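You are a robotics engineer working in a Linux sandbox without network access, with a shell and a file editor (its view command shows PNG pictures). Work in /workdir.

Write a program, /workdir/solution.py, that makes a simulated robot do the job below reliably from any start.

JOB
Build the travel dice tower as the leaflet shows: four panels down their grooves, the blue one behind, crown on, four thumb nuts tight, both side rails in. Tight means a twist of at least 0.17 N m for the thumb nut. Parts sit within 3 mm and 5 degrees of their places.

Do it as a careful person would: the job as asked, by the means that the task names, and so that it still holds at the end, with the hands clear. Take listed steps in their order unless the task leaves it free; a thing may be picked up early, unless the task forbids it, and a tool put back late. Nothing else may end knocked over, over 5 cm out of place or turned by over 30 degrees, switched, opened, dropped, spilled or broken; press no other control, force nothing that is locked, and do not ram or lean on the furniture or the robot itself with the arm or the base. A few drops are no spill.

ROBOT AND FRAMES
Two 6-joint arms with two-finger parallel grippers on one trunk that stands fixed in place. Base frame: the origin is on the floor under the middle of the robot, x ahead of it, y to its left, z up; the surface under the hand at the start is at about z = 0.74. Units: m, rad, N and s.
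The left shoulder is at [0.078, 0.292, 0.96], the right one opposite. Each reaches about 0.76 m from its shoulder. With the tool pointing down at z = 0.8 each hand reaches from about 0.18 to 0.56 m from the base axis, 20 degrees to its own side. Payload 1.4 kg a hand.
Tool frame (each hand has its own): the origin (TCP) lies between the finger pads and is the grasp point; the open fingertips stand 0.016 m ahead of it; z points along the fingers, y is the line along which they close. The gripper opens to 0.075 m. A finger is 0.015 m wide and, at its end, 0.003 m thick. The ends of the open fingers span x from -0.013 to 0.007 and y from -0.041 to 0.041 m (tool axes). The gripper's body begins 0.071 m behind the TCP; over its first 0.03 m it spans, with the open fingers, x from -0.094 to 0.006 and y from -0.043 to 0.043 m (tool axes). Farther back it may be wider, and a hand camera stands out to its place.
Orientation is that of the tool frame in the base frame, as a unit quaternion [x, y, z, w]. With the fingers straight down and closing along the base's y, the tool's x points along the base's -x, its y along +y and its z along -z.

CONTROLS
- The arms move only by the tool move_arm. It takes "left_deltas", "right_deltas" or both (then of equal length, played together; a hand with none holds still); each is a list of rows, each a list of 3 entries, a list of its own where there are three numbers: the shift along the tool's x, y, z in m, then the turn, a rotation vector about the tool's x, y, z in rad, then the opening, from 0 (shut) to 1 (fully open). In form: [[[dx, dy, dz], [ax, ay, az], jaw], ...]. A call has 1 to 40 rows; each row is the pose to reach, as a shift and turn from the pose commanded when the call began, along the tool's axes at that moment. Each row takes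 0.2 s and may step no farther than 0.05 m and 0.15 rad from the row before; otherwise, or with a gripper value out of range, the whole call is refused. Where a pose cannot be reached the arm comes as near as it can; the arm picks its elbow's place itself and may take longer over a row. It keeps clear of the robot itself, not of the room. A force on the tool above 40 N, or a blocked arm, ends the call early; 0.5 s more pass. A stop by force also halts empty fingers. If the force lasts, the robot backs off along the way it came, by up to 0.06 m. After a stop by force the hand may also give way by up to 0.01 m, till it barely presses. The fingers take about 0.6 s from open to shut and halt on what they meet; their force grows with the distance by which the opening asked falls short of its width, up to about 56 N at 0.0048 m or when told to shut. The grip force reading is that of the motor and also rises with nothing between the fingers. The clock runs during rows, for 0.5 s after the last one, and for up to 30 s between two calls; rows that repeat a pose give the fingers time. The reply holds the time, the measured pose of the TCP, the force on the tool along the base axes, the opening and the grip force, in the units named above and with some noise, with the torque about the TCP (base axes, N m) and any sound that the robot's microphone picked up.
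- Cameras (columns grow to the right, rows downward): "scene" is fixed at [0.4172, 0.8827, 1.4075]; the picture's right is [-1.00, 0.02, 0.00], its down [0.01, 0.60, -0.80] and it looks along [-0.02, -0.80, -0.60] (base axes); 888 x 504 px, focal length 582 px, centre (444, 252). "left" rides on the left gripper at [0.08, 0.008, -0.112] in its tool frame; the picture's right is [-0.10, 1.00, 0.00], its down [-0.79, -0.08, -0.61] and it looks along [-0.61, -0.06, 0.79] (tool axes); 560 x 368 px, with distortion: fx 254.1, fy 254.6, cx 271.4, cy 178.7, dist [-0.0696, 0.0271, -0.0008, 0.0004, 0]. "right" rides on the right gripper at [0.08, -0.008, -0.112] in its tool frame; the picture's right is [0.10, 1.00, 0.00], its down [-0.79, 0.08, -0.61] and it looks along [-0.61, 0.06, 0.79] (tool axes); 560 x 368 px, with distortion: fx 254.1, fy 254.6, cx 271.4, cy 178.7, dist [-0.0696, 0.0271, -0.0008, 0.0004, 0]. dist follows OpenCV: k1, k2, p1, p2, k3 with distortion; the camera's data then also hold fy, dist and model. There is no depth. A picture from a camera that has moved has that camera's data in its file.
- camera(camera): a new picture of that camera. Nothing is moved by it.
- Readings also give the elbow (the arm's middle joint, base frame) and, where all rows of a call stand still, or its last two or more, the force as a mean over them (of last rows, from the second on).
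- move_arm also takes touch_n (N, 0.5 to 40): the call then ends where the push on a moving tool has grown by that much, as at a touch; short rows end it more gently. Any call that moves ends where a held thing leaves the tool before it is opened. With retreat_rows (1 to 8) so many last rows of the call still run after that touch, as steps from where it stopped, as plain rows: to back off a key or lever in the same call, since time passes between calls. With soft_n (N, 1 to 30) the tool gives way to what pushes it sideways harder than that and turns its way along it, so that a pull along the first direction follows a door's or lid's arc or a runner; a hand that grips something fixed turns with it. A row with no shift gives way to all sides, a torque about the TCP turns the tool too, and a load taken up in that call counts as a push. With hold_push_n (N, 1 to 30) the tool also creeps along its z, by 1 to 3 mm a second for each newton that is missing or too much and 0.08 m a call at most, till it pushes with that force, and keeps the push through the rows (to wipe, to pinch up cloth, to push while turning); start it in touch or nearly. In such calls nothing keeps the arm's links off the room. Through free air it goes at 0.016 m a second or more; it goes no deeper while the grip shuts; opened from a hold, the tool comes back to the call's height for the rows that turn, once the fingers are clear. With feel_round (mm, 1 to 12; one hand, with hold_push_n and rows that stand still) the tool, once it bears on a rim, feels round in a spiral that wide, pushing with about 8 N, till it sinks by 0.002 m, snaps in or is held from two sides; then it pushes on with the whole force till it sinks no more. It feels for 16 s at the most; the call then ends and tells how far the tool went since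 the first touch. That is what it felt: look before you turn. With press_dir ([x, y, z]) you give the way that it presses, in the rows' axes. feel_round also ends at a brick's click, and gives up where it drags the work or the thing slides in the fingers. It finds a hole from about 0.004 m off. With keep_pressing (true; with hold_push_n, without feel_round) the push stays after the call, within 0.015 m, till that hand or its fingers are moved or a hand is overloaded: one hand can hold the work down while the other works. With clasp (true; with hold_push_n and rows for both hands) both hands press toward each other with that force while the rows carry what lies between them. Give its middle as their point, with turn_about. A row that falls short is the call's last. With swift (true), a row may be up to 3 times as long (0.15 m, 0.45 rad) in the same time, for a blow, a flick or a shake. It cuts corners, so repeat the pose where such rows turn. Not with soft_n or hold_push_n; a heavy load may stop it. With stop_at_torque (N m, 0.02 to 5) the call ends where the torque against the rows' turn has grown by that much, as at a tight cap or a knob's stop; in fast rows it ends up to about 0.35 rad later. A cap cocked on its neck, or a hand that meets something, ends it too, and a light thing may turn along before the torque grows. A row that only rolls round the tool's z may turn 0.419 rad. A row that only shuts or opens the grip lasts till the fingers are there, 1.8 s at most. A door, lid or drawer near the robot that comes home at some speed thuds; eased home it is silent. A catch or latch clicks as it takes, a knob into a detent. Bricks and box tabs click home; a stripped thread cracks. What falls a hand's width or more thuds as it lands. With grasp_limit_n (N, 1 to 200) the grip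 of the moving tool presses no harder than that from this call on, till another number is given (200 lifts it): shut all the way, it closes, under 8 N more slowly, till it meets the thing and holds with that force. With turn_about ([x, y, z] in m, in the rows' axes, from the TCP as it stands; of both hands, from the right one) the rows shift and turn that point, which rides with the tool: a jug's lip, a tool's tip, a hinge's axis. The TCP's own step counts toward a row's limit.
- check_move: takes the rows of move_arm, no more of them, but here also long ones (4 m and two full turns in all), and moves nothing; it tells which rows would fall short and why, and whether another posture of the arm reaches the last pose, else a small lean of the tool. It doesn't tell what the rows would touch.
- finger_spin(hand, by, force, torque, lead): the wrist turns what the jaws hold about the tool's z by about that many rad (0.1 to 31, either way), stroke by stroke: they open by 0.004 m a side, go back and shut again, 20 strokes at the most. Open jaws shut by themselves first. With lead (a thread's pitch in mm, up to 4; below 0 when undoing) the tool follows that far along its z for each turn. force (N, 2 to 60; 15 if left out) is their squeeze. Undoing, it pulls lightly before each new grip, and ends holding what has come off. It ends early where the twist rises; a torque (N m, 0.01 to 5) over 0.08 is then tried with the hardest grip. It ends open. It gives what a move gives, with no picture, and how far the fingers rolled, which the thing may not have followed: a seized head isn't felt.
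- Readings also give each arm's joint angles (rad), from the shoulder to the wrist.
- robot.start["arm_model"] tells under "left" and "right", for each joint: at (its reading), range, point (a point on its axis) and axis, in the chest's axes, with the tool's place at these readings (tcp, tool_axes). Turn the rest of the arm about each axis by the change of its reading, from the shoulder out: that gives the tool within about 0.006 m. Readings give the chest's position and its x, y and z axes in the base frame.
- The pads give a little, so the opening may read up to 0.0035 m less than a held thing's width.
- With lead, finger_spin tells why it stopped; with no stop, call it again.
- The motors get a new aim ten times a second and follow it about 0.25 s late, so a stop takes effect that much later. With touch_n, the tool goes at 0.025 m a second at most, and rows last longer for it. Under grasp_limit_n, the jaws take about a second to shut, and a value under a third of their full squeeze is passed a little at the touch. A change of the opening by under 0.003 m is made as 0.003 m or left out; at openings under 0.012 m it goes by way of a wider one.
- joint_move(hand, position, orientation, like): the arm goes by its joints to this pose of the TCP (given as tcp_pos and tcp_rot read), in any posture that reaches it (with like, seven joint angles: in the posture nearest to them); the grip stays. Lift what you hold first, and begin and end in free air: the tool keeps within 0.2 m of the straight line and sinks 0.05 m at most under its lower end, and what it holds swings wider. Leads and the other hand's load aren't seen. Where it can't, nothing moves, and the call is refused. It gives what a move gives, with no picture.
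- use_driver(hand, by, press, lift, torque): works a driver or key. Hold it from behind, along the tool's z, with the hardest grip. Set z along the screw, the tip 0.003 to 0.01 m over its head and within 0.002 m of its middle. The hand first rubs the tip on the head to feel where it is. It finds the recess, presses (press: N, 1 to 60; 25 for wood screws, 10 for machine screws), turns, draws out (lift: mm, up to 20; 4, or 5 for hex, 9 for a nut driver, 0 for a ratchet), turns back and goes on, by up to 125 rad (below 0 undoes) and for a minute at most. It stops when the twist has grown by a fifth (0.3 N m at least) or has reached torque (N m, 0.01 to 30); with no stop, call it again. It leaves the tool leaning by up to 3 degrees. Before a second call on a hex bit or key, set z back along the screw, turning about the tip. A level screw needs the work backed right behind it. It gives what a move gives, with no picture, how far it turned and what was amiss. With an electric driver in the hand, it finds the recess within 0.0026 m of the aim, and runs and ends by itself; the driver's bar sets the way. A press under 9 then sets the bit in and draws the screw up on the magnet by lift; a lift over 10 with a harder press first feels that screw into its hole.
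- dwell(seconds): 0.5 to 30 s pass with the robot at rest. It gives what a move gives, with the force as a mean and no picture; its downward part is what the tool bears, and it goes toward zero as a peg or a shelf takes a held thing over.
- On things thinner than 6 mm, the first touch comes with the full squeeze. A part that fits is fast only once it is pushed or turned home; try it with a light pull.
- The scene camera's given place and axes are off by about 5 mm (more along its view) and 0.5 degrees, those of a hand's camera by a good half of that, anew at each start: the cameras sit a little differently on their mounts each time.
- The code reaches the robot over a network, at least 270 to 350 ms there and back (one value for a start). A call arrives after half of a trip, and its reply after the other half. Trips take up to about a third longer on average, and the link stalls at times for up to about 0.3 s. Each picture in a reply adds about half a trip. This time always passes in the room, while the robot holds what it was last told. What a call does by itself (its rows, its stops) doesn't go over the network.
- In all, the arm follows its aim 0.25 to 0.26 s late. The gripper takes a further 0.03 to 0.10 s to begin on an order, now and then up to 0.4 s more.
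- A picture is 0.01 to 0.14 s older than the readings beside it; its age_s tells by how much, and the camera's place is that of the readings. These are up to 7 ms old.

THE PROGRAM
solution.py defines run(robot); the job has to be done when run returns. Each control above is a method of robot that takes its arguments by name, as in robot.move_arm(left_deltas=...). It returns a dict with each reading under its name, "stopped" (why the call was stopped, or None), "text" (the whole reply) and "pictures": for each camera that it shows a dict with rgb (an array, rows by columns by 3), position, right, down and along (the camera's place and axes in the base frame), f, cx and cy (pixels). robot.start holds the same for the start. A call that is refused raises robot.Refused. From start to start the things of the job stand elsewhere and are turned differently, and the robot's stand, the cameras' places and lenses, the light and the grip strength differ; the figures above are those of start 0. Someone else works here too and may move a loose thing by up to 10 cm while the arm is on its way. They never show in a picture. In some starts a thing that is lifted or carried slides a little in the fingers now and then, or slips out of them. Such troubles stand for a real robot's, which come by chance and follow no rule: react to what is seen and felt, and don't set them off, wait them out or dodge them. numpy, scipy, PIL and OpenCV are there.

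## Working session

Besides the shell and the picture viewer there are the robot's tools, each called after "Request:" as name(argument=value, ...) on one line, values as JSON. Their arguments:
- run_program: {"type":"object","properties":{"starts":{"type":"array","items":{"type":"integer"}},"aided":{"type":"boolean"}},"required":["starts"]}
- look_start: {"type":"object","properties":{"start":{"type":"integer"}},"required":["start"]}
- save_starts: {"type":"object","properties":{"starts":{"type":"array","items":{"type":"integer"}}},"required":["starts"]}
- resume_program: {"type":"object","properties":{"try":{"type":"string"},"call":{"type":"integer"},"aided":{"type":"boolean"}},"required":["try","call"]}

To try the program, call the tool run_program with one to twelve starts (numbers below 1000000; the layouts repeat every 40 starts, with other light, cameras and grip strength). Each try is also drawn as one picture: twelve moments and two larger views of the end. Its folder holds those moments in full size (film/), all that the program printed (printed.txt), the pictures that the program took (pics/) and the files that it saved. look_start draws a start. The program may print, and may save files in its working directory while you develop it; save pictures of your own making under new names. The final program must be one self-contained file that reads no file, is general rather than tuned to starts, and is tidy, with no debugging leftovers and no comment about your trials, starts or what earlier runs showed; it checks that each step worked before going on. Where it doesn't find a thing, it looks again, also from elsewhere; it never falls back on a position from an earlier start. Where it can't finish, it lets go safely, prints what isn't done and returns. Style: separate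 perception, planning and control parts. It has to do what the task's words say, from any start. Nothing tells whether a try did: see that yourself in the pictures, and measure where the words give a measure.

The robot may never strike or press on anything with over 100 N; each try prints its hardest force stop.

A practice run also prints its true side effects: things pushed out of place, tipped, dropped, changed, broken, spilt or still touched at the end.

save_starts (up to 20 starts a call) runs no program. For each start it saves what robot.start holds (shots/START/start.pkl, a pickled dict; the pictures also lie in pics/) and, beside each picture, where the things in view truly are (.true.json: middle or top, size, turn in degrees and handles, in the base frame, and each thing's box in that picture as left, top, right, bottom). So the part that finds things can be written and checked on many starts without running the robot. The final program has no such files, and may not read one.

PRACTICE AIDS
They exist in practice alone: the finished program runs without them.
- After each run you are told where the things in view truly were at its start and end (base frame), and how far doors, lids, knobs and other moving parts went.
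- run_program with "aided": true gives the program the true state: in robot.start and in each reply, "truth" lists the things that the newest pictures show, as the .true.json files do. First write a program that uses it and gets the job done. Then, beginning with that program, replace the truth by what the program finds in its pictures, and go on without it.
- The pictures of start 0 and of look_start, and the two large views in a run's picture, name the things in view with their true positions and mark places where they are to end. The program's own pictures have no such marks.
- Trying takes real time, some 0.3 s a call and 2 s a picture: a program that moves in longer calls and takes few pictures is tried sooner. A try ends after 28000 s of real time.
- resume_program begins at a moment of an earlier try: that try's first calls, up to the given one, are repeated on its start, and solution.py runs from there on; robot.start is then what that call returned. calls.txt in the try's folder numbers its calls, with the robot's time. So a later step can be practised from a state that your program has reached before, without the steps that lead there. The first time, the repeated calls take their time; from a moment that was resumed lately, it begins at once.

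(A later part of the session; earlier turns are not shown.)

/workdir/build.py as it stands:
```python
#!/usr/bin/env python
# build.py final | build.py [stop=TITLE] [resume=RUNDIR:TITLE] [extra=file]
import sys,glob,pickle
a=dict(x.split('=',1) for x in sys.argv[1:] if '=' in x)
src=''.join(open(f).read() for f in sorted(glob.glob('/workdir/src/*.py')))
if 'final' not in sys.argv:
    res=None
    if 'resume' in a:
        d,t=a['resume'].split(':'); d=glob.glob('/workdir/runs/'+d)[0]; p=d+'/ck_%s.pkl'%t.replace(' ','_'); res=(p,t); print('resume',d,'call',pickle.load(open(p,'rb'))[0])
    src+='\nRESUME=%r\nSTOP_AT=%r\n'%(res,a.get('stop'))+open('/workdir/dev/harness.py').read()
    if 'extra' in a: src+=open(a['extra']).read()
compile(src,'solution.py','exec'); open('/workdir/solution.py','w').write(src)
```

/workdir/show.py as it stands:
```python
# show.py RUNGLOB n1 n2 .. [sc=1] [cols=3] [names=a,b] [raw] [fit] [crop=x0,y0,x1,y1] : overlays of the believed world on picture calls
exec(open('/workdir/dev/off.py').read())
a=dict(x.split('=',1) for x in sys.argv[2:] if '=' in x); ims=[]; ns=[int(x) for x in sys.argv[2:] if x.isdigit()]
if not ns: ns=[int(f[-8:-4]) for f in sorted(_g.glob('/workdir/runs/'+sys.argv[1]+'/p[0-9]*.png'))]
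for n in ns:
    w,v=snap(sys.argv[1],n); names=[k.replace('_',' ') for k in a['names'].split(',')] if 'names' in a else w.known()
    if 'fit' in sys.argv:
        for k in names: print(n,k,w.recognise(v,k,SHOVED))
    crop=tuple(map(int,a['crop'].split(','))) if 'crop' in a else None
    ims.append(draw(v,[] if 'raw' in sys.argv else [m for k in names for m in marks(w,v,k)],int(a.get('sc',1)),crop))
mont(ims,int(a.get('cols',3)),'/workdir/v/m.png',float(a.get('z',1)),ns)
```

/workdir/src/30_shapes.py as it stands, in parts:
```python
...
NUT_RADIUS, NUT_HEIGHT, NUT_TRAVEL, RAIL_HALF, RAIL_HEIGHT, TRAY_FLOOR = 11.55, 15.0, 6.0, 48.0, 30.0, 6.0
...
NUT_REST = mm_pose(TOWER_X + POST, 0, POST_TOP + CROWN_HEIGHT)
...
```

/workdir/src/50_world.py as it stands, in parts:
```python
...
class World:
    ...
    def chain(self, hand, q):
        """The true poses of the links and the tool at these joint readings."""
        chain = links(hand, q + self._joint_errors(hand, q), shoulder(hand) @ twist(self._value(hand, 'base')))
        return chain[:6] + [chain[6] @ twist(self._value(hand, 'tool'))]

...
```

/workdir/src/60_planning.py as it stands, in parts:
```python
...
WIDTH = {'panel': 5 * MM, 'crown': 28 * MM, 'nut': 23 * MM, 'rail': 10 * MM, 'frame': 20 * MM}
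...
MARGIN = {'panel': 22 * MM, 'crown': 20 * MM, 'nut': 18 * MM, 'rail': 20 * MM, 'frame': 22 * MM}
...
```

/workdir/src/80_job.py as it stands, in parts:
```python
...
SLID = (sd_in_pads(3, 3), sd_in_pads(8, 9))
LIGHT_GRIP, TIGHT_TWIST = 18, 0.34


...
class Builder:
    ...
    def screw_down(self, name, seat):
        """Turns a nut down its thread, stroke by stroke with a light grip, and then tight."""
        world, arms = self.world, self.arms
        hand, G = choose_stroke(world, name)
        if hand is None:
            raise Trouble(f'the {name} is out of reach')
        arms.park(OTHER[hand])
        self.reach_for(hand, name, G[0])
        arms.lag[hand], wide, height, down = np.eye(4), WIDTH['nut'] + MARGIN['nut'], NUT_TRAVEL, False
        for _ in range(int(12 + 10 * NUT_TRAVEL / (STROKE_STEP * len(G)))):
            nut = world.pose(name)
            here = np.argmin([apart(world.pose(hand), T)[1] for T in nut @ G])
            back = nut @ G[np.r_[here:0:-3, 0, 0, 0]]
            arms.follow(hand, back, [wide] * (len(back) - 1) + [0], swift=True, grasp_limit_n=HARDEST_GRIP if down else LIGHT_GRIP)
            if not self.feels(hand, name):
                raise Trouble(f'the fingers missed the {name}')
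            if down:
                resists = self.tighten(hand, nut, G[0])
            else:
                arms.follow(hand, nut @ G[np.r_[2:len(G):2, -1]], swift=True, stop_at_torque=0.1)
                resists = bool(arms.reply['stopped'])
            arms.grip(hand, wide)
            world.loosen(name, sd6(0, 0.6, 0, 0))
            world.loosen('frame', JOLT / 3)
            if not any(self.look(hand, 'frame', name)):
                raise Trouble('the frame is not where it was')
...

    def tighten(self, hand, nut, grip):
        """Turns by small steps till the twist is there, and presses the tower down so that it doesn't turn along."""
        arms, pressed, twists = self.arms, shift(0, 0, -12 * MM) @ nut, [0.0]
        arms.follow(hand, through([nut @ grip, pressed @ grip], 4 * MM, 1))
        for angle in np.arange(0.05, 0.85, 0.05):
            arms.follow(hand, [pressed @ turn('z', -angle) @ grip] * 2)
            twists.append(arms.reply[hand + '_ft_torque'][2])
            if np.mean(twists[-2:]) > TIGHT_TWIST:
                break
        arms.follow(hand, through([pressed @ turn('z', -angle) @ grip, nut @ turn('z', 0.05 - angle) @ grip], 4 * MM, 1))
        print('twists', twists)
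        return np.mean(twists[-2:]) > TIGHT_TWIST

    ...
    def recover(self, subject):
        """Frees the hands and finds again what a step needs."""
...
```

Request:
resume_program(try="021_start12", call=326, aided=true)

```text
start 12: the program ran to its end; ended at 1524 s after 318 calls; force stops 0; side effects: none; picture: runs/022_start12/film.png
truly, at the start (base frame, m): tower frame middle [0.452, -0.024, 0.827], turned -89.0 degrees; short yellow panel middle [0.358, 0.329, 0.798], turned -101.0 degrees; clear panel middle [0.36, 0.21, 0.815], turned -101.0 degrees; blue panel middle [0.466, 0.308, 0.815], turned -101.0 degrees; tall red panel middle [0.419, 0.199, 0.814], turned -101.0 degrees; square crown middle [0.453, -0.272, 0.752], turned -88.0 degrees; side rail middle [0.365, -0.39, 0.761], turned -88.0 degrees; side rail middle [0.36, -0.265, 0.761], turned -88.0 degrees; thumb nut middle [0.495, -0.37, 0.753], turned -88.0 degrees; thumb nut middle [0.497, -0.426, 0.753], turned -88.0 degrees; thumb nut middle [0.437, -0.372, 0.753], turned -88.0 degrees; thumb nut middle [0.439, -0.428, 0.753], turned -88.0 degrees; fittings tray middle [0.432, -0.325, 0.746], turned -88.0 degrees; panel stand middle [0.401, 0.261, 0.753], turned -101.0 degrees; travel tower leaflet middle [0.708, -0.25, 0.873], turned -86.0 degrees
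truly, at the end (base frame, m): tower frame middle [0.301, -0.037, 0.827], turned -89.0 degrees; short yellow panel middle [0.3, -0.003, 0.841], turned -179.0 degrees; clear panel middle [0.256, 0.017, 0.825], turned -89.0 degrees; blue panel middle [0.346, 0.019, 0.825], turned 91.0 degrees; tall red panel middle [0.3, 0.039, 0.825], turned 1.0 degrees; square crown middle [0.301, 0.019, 0.899], turned -179.0 degrees; side rail middle [0.348, -0.088, 0.766], turned 91.0 degrees; side rail middle [0.258, -0.089, 0.766], turned -89.0 degrees; thumb nut middle [0.345, 0.064, 0.912], turned -145.0 degrees; thumb nut middle [0.346, -0.026, 0.912], turned -160.0 degrees; thumb nut middle [0.255, 0.062, 0.912], turned -125.0 degrees; thumb nut middle [0.256, -0.028, 0.912], turned -156.0 degrees; fittings tray middle [0.432, -0.325, 0.746], turned -88.0 degrees; panel stand middle [0.401, 0.261, 0.753], turned -101.0 degrees; red t-shirt middle [0.644, 0.526, 0.79], its own corners (two of the hem, then the upper outer ends) [[0.601, 0.428, 0.746], [0.619, 0.46, 0.745], [0.684, 0.43, 0.774], [0.669, 0.43, 0.748]], the middle of its top edge [0.666, 0.584, 0.823], 12% lying open
ALL DONE
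```

```bash
cd /workdir; grep -v '  see\|watch' runs/022_start12/log.txt | cut -c1-150 | head -120
```

```text
[326 0s] ===== tighten the nut 1
[337 779s] stroke 6.086058674735079 False False
[341 791s] stroke 5.702109139074846 False False
[345 803s] stroke 5.140202053782045 False False
[349 815s] stroke 4.458503348409443 False False
[353 827s] stroke 3.879272114968718 False False
[357 839s] stroke 3.1730797159849886 False False
[361 852s] stroke 2.7298976681709717 False False
[365 864s] stroke 2.1295592791310267 False False
[369 876s] stroke 1.4667860984865777 False False
[371 887s] # 371 move_arm ['stopped in row 13 (left hand): the torque grew by the amount asked; the commanded pose is now the measured one']
[373 888s] stroke 0.6831284651732383 False True
[386 910s] twists [0.0, -0.01, 0.09, 0.13, 0.09, 0.27, 0.24, 0.26, 0.29, 0.3, 0.39]
[388 911s] stroke 0.5951790844706817 True True
[390 915s] ===== tighten the nut 2
[400 935s] stroke 5.986548285518562 False False
[404 946s] stroke 5.518762195312416 False False
[408 958s] stroke 5.033762442848894 False False
[412 970s] stroke 4.313226232726758 False False
[416 983s] stroke 3.837385916843211 False False
[420 994s] stroke 3.1503316589911177 False False
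[424 1006s] stroke 2.524228124222233 False False
[428 1018s] stroke 1.9842982926719654 False False
[432 1029s] stroke 1.3270458103806504 False False
[434 1040s] # 434 move_arm ['stopped in row 13 (left hand): the torque grew by the amount asked; the commanded pose is now the measured one']
[436 1041s] stroke 0.23755193451832635 False True
[444 1056s] twists [0.0, 0.15, 0.2, 0.3, 0.34, 0.38]
[446 1057s] stroke 0.38142868905541305 True True
[448 1062s] ===== tighten the nut 3
[458 1081s] stroke 6.03690625476902 False False
[462 1092s] stroke 5.658040772764633 False False
[466 1104s] stroke 5.045135795142736 False False
[470 1116s] stroke 4.481393202419221 False False
[474 1128s] stroke 3.9333122672225715 False False
[478 1140s] stroke 3.2156358767509716 False False
[482 1152s] stroke 2.6964045181156746 False False
[483 1158s]   TRUE MOVE tower frame [ 0.305 -0.039  0.827 -0.089  0.   ] -> [ 0.302 -0.037  0.827 -0.089  0.   ]
[486 1163s] stroke 2.144196672051651 False False
[490 1176s] stroke 1.5095443124249763 False False
[492 1186s] # 492 move_arm ['stopped in row 12 (left hand): the torque grew by the amount asked; the commanded pose is now the measured one']
[494 1188s] stroke -0.002217887005523389 False True
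[513 1216s] twists [0.0, 0.16, 0.15, 0.22, 0.3, 0.29, 0.26, 0.31, 0.27, 0.26, 0.19, 0.1, 0.0, -0.01, -0.08, 0.06, 0.22]
[515 1218s] stroke 0.2737875483340424 True False
[517 1223s] # 517 move_arm ['stopped in row 2 (left hand): the torque grew by the amount asked; the commanded pose is now the measured one']
[519 1225s] stroke 0.10728524236766623 False True
[525 1235s] twists [0.0, 0.32, 0.36, 0.42]
[527 1236s] stroke 0.013350371629500257 True True
[529 1241s] ===== tighten the nut 4
[538 1258s] stroke 6.0446868075416385 False False
[542 1270s] stroke 5.615643901165174 False False
[546 1282s] stroke 4.883344523006622 False False
[550 1294s] stroke 4.22957579087277 False False
[554 1305s] stroke 3.6306267095246034 False False
[558 1318s] stroke 3.083135411151988 False False
[562 1330s] stroke 2.5595310150846315 False False
[566 1342s] stroke 1.8264011811782443 False False
[570 1354s] stroke 1.1991650024163192 False False
[572 1364s] # 572 move_arm ['stopped in row 12 (left hand): the torque grew by the amount asked; the commanded pose is now the measured one']
[574 1365s] stroke 0.48785724667751995 False True
[584 1382s] twists [0.0, 0.1, 0.22, 0.23, 0.35, 0.28, 0.36, 0.48]
[586 1384s] stroke 0.2559999825883785 True True
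[588 1388s] ===== fit the rail 1
[596 1406s] gripped rail 1 0.009 [-0.0005 -0.0007  0.0007  0.0015  0.0004  0.0004]
[608 1433s] steer [46.   -0.   -5.8   0.06] -> [46.6561 -0.5569 -2.5029  0.0547  0.0072  0.0019] [-0.8, -1.1, 5.1]
[609 1437s] steer [ 48   0 -10] -> [44.1071 -1.029  -7.6665  0.0141 -0.0077  0.0065] [-1.4, -1.5, 3.3]
[613 1440s] seated [ 0.0002  0.0007  0.0001 -0.0036 -0.0013 -3.1384]
[613 1440s] ===== fit the rail 2
[619 1461s] gripped rail 2 0.009 [ 0.0001  0.0006 -0.0004 -0.0013  0.0012 -0.0037]
[633 1496s] steer [46.   -0.   -5.8   0.06] -> [46.3888  0.437  -5.5367  0.0624  0.0038  0.0063] [0.0, -0.9, 0.9]
[634 1500s] steer [ 48   0 -10] -> [48.2812  0.5071 -6.8255  0.0055  0.0052  0.0063] [-1.0, -0.3, 3.7]
[638 1504s] seated [ 0.0003 -0.     -0.0006 -0.0007  0.0058  0.0047]
[638 1504s] ===== clear the hands
[644 1523s] ALL DONE
```

```bash
cd /workdir
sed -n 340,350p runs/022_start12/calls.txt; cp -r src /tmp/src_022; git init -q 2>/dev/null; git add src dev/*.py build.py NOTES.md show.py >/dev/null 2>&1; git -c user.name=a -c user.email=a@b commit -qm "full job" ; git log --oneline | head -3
```

```text
340 791.2 s move_arm
341 791.5 s camera
342 797.0 s move_arm
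343 801.6 s move_arm
344 803.1 s move_arm
345 803.5 s camera
346 809.0 s move_arm
347 813.9 s move_arm
348 815.4 s move_arm
349 815.8 s camera
350 821.1 s move_armbash: git: command not found
bash: git: command not found
```

View /workdir/runs/022_start12/film.png

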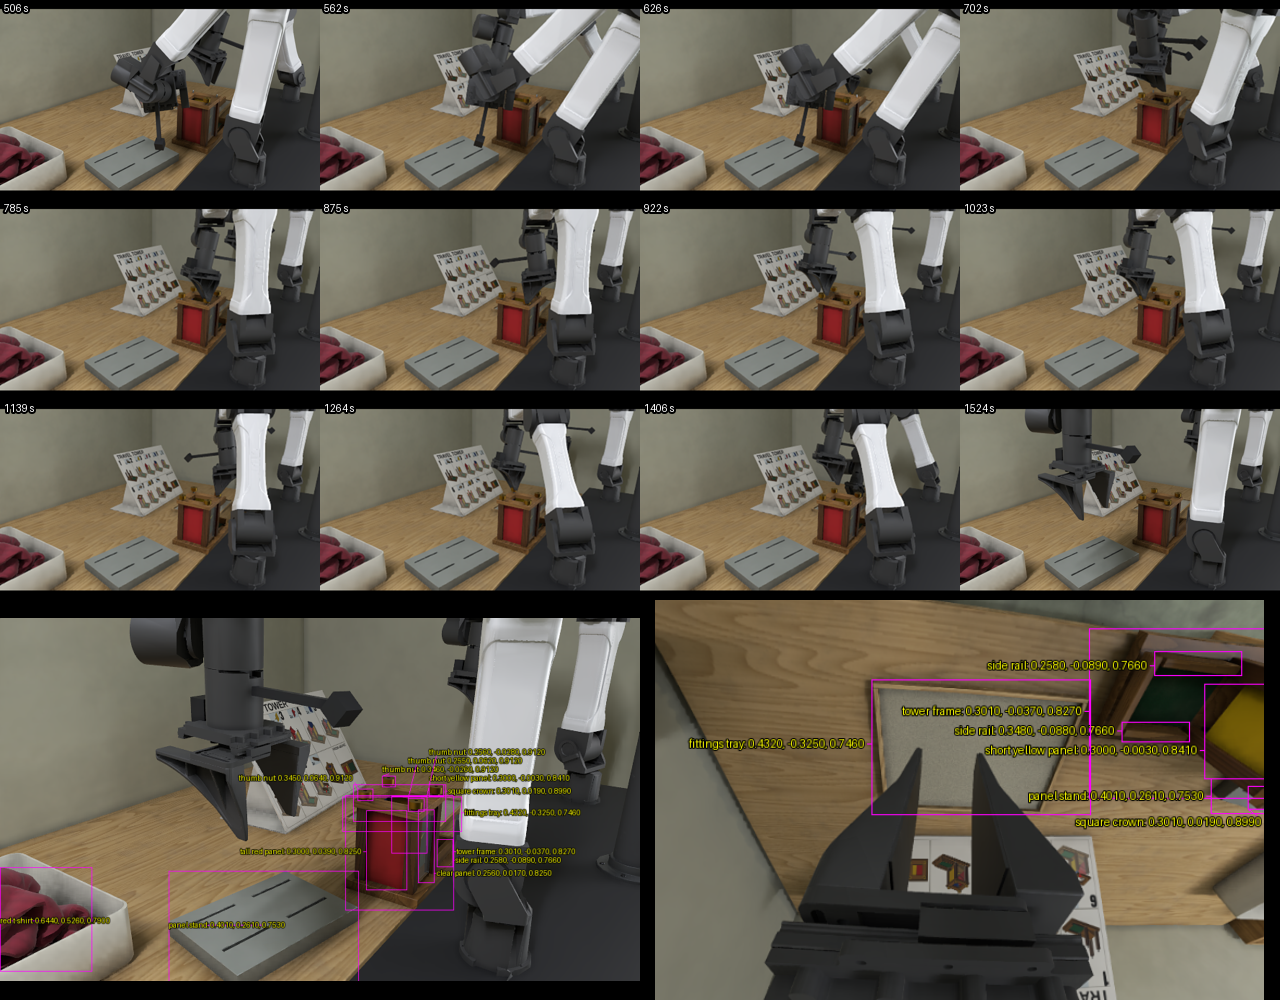

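```bash
cd /workdir && mkdir -p bak && cp -r src bak/src_022 && python - <<'E'
from dev.ed import *
sub(80,"arms.lag[hand], wide, height, down = np.eye(4), WIDTH['nut'] + MARGIN['nut'], NUT_TRAVEL, False","arms.lag[hand], wide, height, down = np.eye(4), WIDTH['nut'] + MARGIN['nut'], NUT_TRAVEL, False\n        aims = itertools.chain(TWIST_AIMS, itertools.repeat(TWIST_AIMS[-1]))")
sub(80,"resists = self.tighten(hand, nut, G[0])","resists = self.tighten(hand, nut, G[0], next(aims))")
sub(80,"def tighten(self, hand, nut, grip):","def tighten(self, hand, nut, grip, aim):")
sub(80,"            if np.mean(twists[-2:]) > TIGHT_TWIST:","            if np.mean(twists[-2:]) > aim:")
sub(80,"return np.mean(twists[-2:]) > TIGHT_TWIST","return np.mean(twists[-2:]) > aim")
sub(80,"LIGHT_GRIP, TIGHT_TWIST = 18, 0.34\n","LIGHT_GRIP = 18\nTWIST_AIMS = (0.34, 0.32, 0.3, 0.28)  # N m as read, friction included; less if the fingers keep slipping\n")
E
python build.py
```

```text
(no output)
```

Request:
run_program(starts=[43,57,42,65], aided=true)

```text
start 43: the program ran to its end; ended at 1471 s after 635 calls; force stops 0; side effects: none; picture: runs/023_start43/film.png
truly, at the start (base frame, m): tower frame middle [0.513, 0.08, 0.827], turned -169.0 degrees; short yellow panel middle [0.443, 0.433, 0.798], turned -117.0 degrees; clear panel middle [0.414, 0.318, 0.815], turned -117.0 degrees; blue panel middle [0.542, 0.384, 0.815], turned -117.0 degrees; tall red panel middle [0.467, 0.292, 0.814], turned -117.0 degrees; square crown middle [0.52, -0.169, 0.752], turned -82.0 degrees; side rail middle [0.445, -0.296, 0.761], turned -82.0 degrees; side rail middle [0.427, -0.171, 0.761], turned -82.0 degrees; thumb nut middle [0.572, -0.261, 0.753], turned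 -82.0 degrees; thumb nut middle [0.58, -0.316, 0.753], turned -82.0 degrees; thumb nut middle [0.515, -0.269, 0.753], turned -82.0 degrees; thumb nut middle [0.523, -0.325, 0.753], turned -82.0 degrees; panel stand middle [0.467, 0.357, 0.753], turned -117.0 degrees; fittings tray middle [0.505, -0.223, 0.746], turned -82.0 degrees
truly, at the end (base frame, m): tower frame middle [0.328, 0.067, 0.827], turned -92.0 degrees; short yellow panel middle [0.33, 0.101, 0.841], turned 178.0 degrees; clear panel middle [0.286, 0.124, 0.825], turned 88.0 degrees; blue panel middle [0.375, 0.12, 0.825], turned 88.0 degrees; tall red panel middle [0.331, 0.143, 0.825], turned -2.0 degrees; square crown middle [0.33, 0.122, 0.899], turned -92.0 degrees; side rail middle [0.371, 0.013, 0.766], turned 87.0 degrees; side rail middle [0.282, 0.016, 0.766], turned -92.0 degrees; thumb nut middle [0.287, 0.169, 0.912], turned -82.0 degrees; thumb nut middle [0.284, 0.079, 0.912], turned -53.0 degrees; thumb nut middle [0.377, 0.165, 0.912], turned -111.0 degrees; thumb nut middle [0.374, 0.075, 0.912], turned -111.0 degrees; panel stand middle [0.467, 0.357, 0.753], turned -117.0 degrees; fittings tray middle [0.505, -0.223, 0.746], turned -82.0 degrees
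ALL DONE

start 57: the program ran to its end; ended at 1549 s after 662 calls; force stops 0; side effects: none; picture: runs/023_start57/film.png
truly, at the start (base frame, m): tower frame middle [0.534, 0.115, 0.827], turned -92.0 degrees; short yellow panel middle [0.412, 0.456, 0.798], turned -94.0 degrees; clear panel middle [0.429, 0.339, 0.815], turned -94.0 degrees; blue panel middle [0.522, 0.448, 0.815], turned -94.0 degrees; tall red panel middle [0.488, 0.335, 0.814], turned -94.0 degrees; square crown middle [0.54, -0.128, 0.752], turned -93.0 degrees; side rail middle [0.442, -0.238, 0.761], turned -93.0 degrees; side rail middle [0.449, -0.112, 0.761], turned -93.0 degrees; thumb nut middle [0.573, -0.229, 0.753], turned -93.0 degrees; thumb nut middle [0.57, -0.285, 0.753], turned -93.0 degrees; thumb nut middle [0.515, -0.226, 0.753], turned -93.0 degrees; thumb nut middle [0.512, -0.282, 0.753], turned -93.0 degrees; panel stand middle [0.463, 0.395, 0.753], turned -94.0 degrees; fittings tray middle [0.515, -0.179, 0.746], turned -93.0 degrees
truly, at the end (base frame, m): tower frame middle [0.386, 0.101, 0.827], turned -71.0 degrees; short yellow panel middle [0.374, 0.133, 0.841], turned -161.0 degrees; clear panel middle [0.326, 0.138, 0.825], turned 109.0 degrees; blue panel middle [0.41, 0.168, 0.825], turned 109.0 degrees; tall red panel middle [0.361, 0.173, 0.825], turned 19.0 degrees; square crown middle [0.368, 0.153, 0.899], turned -71.0 degrees; side rail middle [0.361, 0.037, 0.766], turned -71.0 degrees; side rail middle [0.445, 0.067, 0.766], turned -71.0 degrees; thumb nut middle [0.395, 0.211, 0.912], turned -168.0 degrees; thumb nut middle [0.34, 0.096, 0.912], turned -104.0 degrees; thumb nut middle [0.31, 0.181, 0.912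], turned -75.0 degrees; thumb nut middle [0.425, 0.125, 0.912], turned -106.0 degrees; panel stand middle [0.463, 0.394, 0.753], turned -94.0 degrees; fittings tray middle [0.515, -0.179, 0.746], turned -93.0 degrees
fit the rail 1: the rail 1 is not where it was
ALL DONE

start 42: the program ran to its end; ended at 316 s after 136 calls; force stops 0; side effects: tower back is still touched; picture: runs/023_start42/film.png
truly, at the start (base frame, m): tower frame middle [0.461, -0.087, 0.827], turned 4.0 degrees; short yellow panel middle [0.431, 0.262, 0.798], turned -90.0 degrees; clear panel middle [0.457, 0.147, 0.815], turned -90.0 degrees; blue panel middle [0.541, 0.263, 0.815], turned -90.0 degrees; tall red panel middle [0.516, 0.147, 0.814], turned -90.0 degrees; square crown middle [0.534, -0.324, 0.752], turned -92.0 degrees; side rail middle [0.437, -0.435, 0.761], turned -92.0 degrees; side rail middle [0.443, -0.309, 0.761], turned -92.0 degrees; thumb nut middle [0.569, -0.424, 0.753], turned -92.0 degrees; thumb nut middle [0.566, -0.48, 0.753], turned -92.0 degrees; thumb nut middle [0.511, -0.422, 0.753], turned -92.0 degrees; thumb nut middle [0.508, -0.478, 0.753], turned -92.0 degrees; panel stand middle [0.486, 0.205, 0.753], turned -90.0 degrees; fittings tray middle [0.51, -0.375, 0.746], turned -92.0 degrees
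truly, at the end (base frame, m): tower frame middle [0.4, -0.058, 0.827], turned -98.0 degrees; short yellow panel middle [0.405, -0.025, 0.841], turned 172.0 degrees; clear panel middle [0.457, 0.147, 0.815], turned -90.0 degrees; blue panel middle [0.478, -0.018, 0.972], turned -89.0 degrees; tall red panel middle [0.411, 0.016, 0.825], turned -8.0 degrees; square crown middle [0.534, -0.324, 0.752], turned -92.0 degrees; side rail middle [0.437, -0.435, 0.761], turned -92.0 degrees; side rail middle [0.443, -0.309, 0.761], turned -92.0 degrees; thumb nut middle [0.569, -0.424, 0.753], turned -92.0 degrees; thumb nut middle [0.511, -0.422, 0.753], turned -92.0 degrees; thumb nut middle [0.508, -0.478, 0.753], turned -92.0 degrees; fittings tray middle [0.51, -0.375, 0.746], turned -92.0 degrees; panel stand middle [0.486, 0.205, 0.753], turned -90.0 degrees; travel tower leaflet middle [0.781, -0.331, 0.873], turned -79.0 degrees
fit the blue: the left arm does not reach that far
fit the blue: the left arm does not reach that far
fit the blue: the left arm does not reach that far
fit the blue: the left arm does not reach that far
fit the blue: the left arm does not reach that far
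NOT DONE fit the blue

start 65: the program ran to its end; ended at 1467 s after 654 calls; force stops 0; side effects: none; picture: runs/023_start65/film.png
truly, at the start (base frame, m): tower frame middle [0.324, 0.029, 0.827], turned 165.0 degrees; short yellow panel middle [0.237, 0.347, 0.798], turned -89.0 degrees; clear panel middle [0.265, 0.232, 0.815], turned -89.0 degrees; blue panel middle [0.347, 0.35, 0.815], turned -89.0 degrees; tall red panel middle [0.324, 0.233, 0.814], turned -89.0 degrees; square crown middle [0.387, -0.23, 0.752], turned -106.0 degrees; side rail middle [0.268, -0.316, 0.761], turned -106.0 degrees; side rail middle [0.302, -0.195, 0.761], turned -106.0 degrees; thumb nut middle [0.399, -0.336, 0.753], turned -106.0 degrees; thumb nut middle [0.384, -0.39, 0.753], turned -106.0 degrees; thumb nut middle [0.343, -0.32, 0.753], turned -106.0 degrees; thumb nut middle [0.328, -0.374, 0.753], turned -106.0 degrees; fittings tray middle [0.352, -0.274, 0.746], turned -106.0 degrees; panel stand middle [0.293, 0.291, 0.753], turned -89.0 degrees; travel tower leaflet middle [0.628, -0.245, 0.873], turned -88.0 degrees
truly, at the end (base frame, m): tower frame middle [0.282, 0.024, 0.827], turned -91.0 degrees; short yellow panel middle [0.283, 0.058, 0.841], turned 179.0 degrees; clear panel middle [0.238, 0.08, 0.825], turned -91.0 degrees; blue panel middle [0.328, 0.078, 0.825], turned 89.0 degrees; tall red panel middle [0.284, 0.1, 0.825], turned -1.0 degrees; square crown middle [0.283, 0.08, 0.899], turned 179.0 degrees; side rail middle [0.236, -0.027, 0.766], turned -92.0 degrees; side rail middle [0.326, -0.029, 0.766], turned -91.0 degrees; thumb nut middle [0.238, 0.125, 0.912], turned -138.0 degrees; thumb nut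 middle [0.328, 0.124, 0.912], turned -103.0 degrees; thumb nut middle [0.237, 0.035, 0.912], turned -102.0 degrees; thumb nut middle [0.327, 0.034, 0.912], turned -99.0 degrees; panel stand middle [0.293, 0.291, 0.753], turned -89.0 degrees; fittings tray middle [0.352, -0.274, 0.746], turned -106.0 degrees; red t-shirt middle [0.544, 0.576, 0.79], its own corners (two of the hem, then the upper outer ends) [[0.501, 0.478, 0.746], [0.519, 0.51, 0.745], [0.584, 0.48, 0.774], [0.569, 0.48, 0.748]], the middle of its top edge [0.566, 0.634, 0.823], 12% lying open; washing basket middle [0.55, 0.58, 0.782], turned 180.0 degrees
fit the nut 3: the nut 3 is not where it was
ALL DONE
```

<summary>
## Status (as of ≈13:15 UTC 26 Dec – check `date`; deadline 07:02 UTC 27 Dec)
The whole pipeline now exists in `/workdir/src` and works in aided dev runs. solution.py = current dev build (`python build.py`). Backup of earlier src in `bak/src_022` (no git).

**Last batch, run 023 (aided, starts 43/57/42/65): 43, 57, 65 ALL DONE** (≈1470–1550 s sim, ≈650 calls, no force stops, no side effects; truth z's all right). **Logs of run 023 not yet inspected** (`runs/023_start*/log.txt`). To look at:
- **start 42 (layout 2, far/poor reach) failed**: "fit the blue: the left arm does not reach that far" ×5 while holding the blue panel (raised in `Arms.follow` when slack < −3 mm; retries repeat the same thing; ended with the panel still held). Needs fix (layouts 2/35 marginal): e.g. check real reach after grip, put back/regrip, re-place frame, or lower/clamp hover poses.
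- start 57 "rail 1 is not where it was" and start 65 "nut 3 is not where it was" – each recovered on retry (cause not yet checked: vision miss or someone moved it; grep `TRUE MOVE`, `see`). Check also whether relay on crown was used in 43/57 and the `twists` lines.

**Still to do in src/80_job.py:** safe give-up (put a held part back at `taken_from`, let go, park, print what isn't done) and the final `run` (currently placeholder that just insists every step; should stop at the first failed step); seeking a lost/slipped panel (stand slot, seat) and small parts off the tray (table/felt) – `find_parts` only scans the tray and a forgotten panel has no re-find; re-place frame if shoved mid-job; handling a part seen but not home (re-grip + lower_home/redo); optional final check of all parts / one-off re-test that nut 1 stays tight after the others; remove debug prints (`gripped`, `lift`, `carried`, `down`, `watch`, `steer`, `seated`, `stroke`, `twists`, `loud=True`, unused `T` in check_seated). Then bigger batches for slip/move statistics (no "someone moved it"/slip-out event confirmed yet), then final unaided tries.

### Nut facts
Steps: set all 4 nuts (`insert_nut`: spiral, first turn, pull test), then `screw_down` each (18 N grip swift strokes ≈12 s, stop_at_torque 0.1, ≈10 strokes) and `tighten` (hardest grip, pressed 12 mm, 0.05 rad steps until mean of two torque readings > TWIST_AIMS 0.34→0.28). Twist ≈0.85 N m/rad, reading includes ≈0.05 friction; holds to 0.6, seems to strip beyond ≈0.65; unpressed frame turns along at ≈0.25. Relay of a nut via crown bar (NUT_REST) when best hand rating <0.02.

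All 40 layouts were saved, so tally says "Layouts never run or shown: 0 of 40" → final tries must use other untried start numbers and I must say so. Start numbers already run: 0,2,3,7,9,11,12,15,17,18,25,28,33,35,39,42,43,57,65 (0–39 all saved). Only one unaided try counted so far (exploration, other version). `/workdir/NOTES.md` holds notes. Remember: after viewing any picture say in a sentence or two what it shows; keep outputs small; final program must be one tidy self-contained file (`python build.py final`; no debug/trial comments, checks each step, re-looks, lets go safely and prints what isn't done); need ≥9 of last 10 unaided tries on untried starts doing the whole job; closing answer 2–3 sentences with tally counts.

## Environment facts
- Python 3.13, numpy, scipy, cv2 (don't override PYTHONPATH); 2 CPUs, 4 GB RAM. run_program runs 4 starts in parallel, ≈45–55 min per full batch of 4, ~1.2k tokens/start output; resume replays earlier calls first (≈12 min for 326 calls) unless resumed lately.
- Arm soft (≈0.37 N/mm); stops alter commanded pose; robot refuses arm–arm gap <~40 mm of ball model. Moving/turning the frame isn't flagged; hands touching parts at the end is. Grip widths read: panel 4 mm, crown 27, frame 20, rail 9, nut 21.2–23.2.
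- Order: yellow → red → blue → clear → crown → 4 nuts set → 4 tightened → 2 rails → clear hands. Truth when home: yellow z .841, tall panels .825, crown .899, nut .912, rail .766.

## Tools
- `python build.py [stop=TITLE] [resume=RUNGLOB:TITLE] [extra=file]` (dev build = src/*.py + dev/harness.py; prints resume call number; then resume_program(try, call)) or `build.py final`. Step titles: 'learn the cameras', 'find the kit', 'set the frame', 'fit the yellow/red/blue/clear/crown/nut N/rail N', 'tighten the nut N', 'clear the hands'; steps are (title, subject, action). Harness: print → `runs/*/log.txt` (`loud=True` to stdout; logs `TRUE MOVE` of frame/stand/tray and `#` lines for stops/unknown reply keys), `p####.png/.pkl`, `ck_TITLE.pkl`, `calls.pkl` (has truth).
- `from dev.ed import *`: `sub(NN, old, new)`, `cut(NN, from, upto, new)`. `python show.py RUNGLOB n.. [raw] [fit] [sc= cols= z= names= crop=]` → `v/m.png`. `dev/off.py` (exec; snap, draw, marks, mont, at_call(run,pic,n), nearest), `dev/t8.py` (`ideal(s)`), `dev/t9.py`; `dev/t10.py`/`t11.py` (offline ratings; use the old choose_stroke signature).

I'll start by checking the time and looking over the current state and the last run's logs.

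```bash
cd /workdir; ls; wc -l src/*; ls runs | tail -20
```

```text
bak
build.py
dev
mont.py
pics
runs
sh.py
shots
show.py
solution.py
src
start0
v
   131 src/10_geometry.py
   104 src/20_arm.py
   234 src/30_shapes.py
   225 src/40_vision.py
   330 src/50_world.py
   415 src/60_planning.py
   141 src/70_control.py
   565 src/80_job.py
  2145 total
012_start11
012_start12
012_start33
013_start0
013_start11
013_start12
013_start33
014_start12
015_start12
016_start12
017_start12
018_start12
019_start12
020_start12
021_start12
022_start12
023_start42
023_start43
023_start57
023_start65
```

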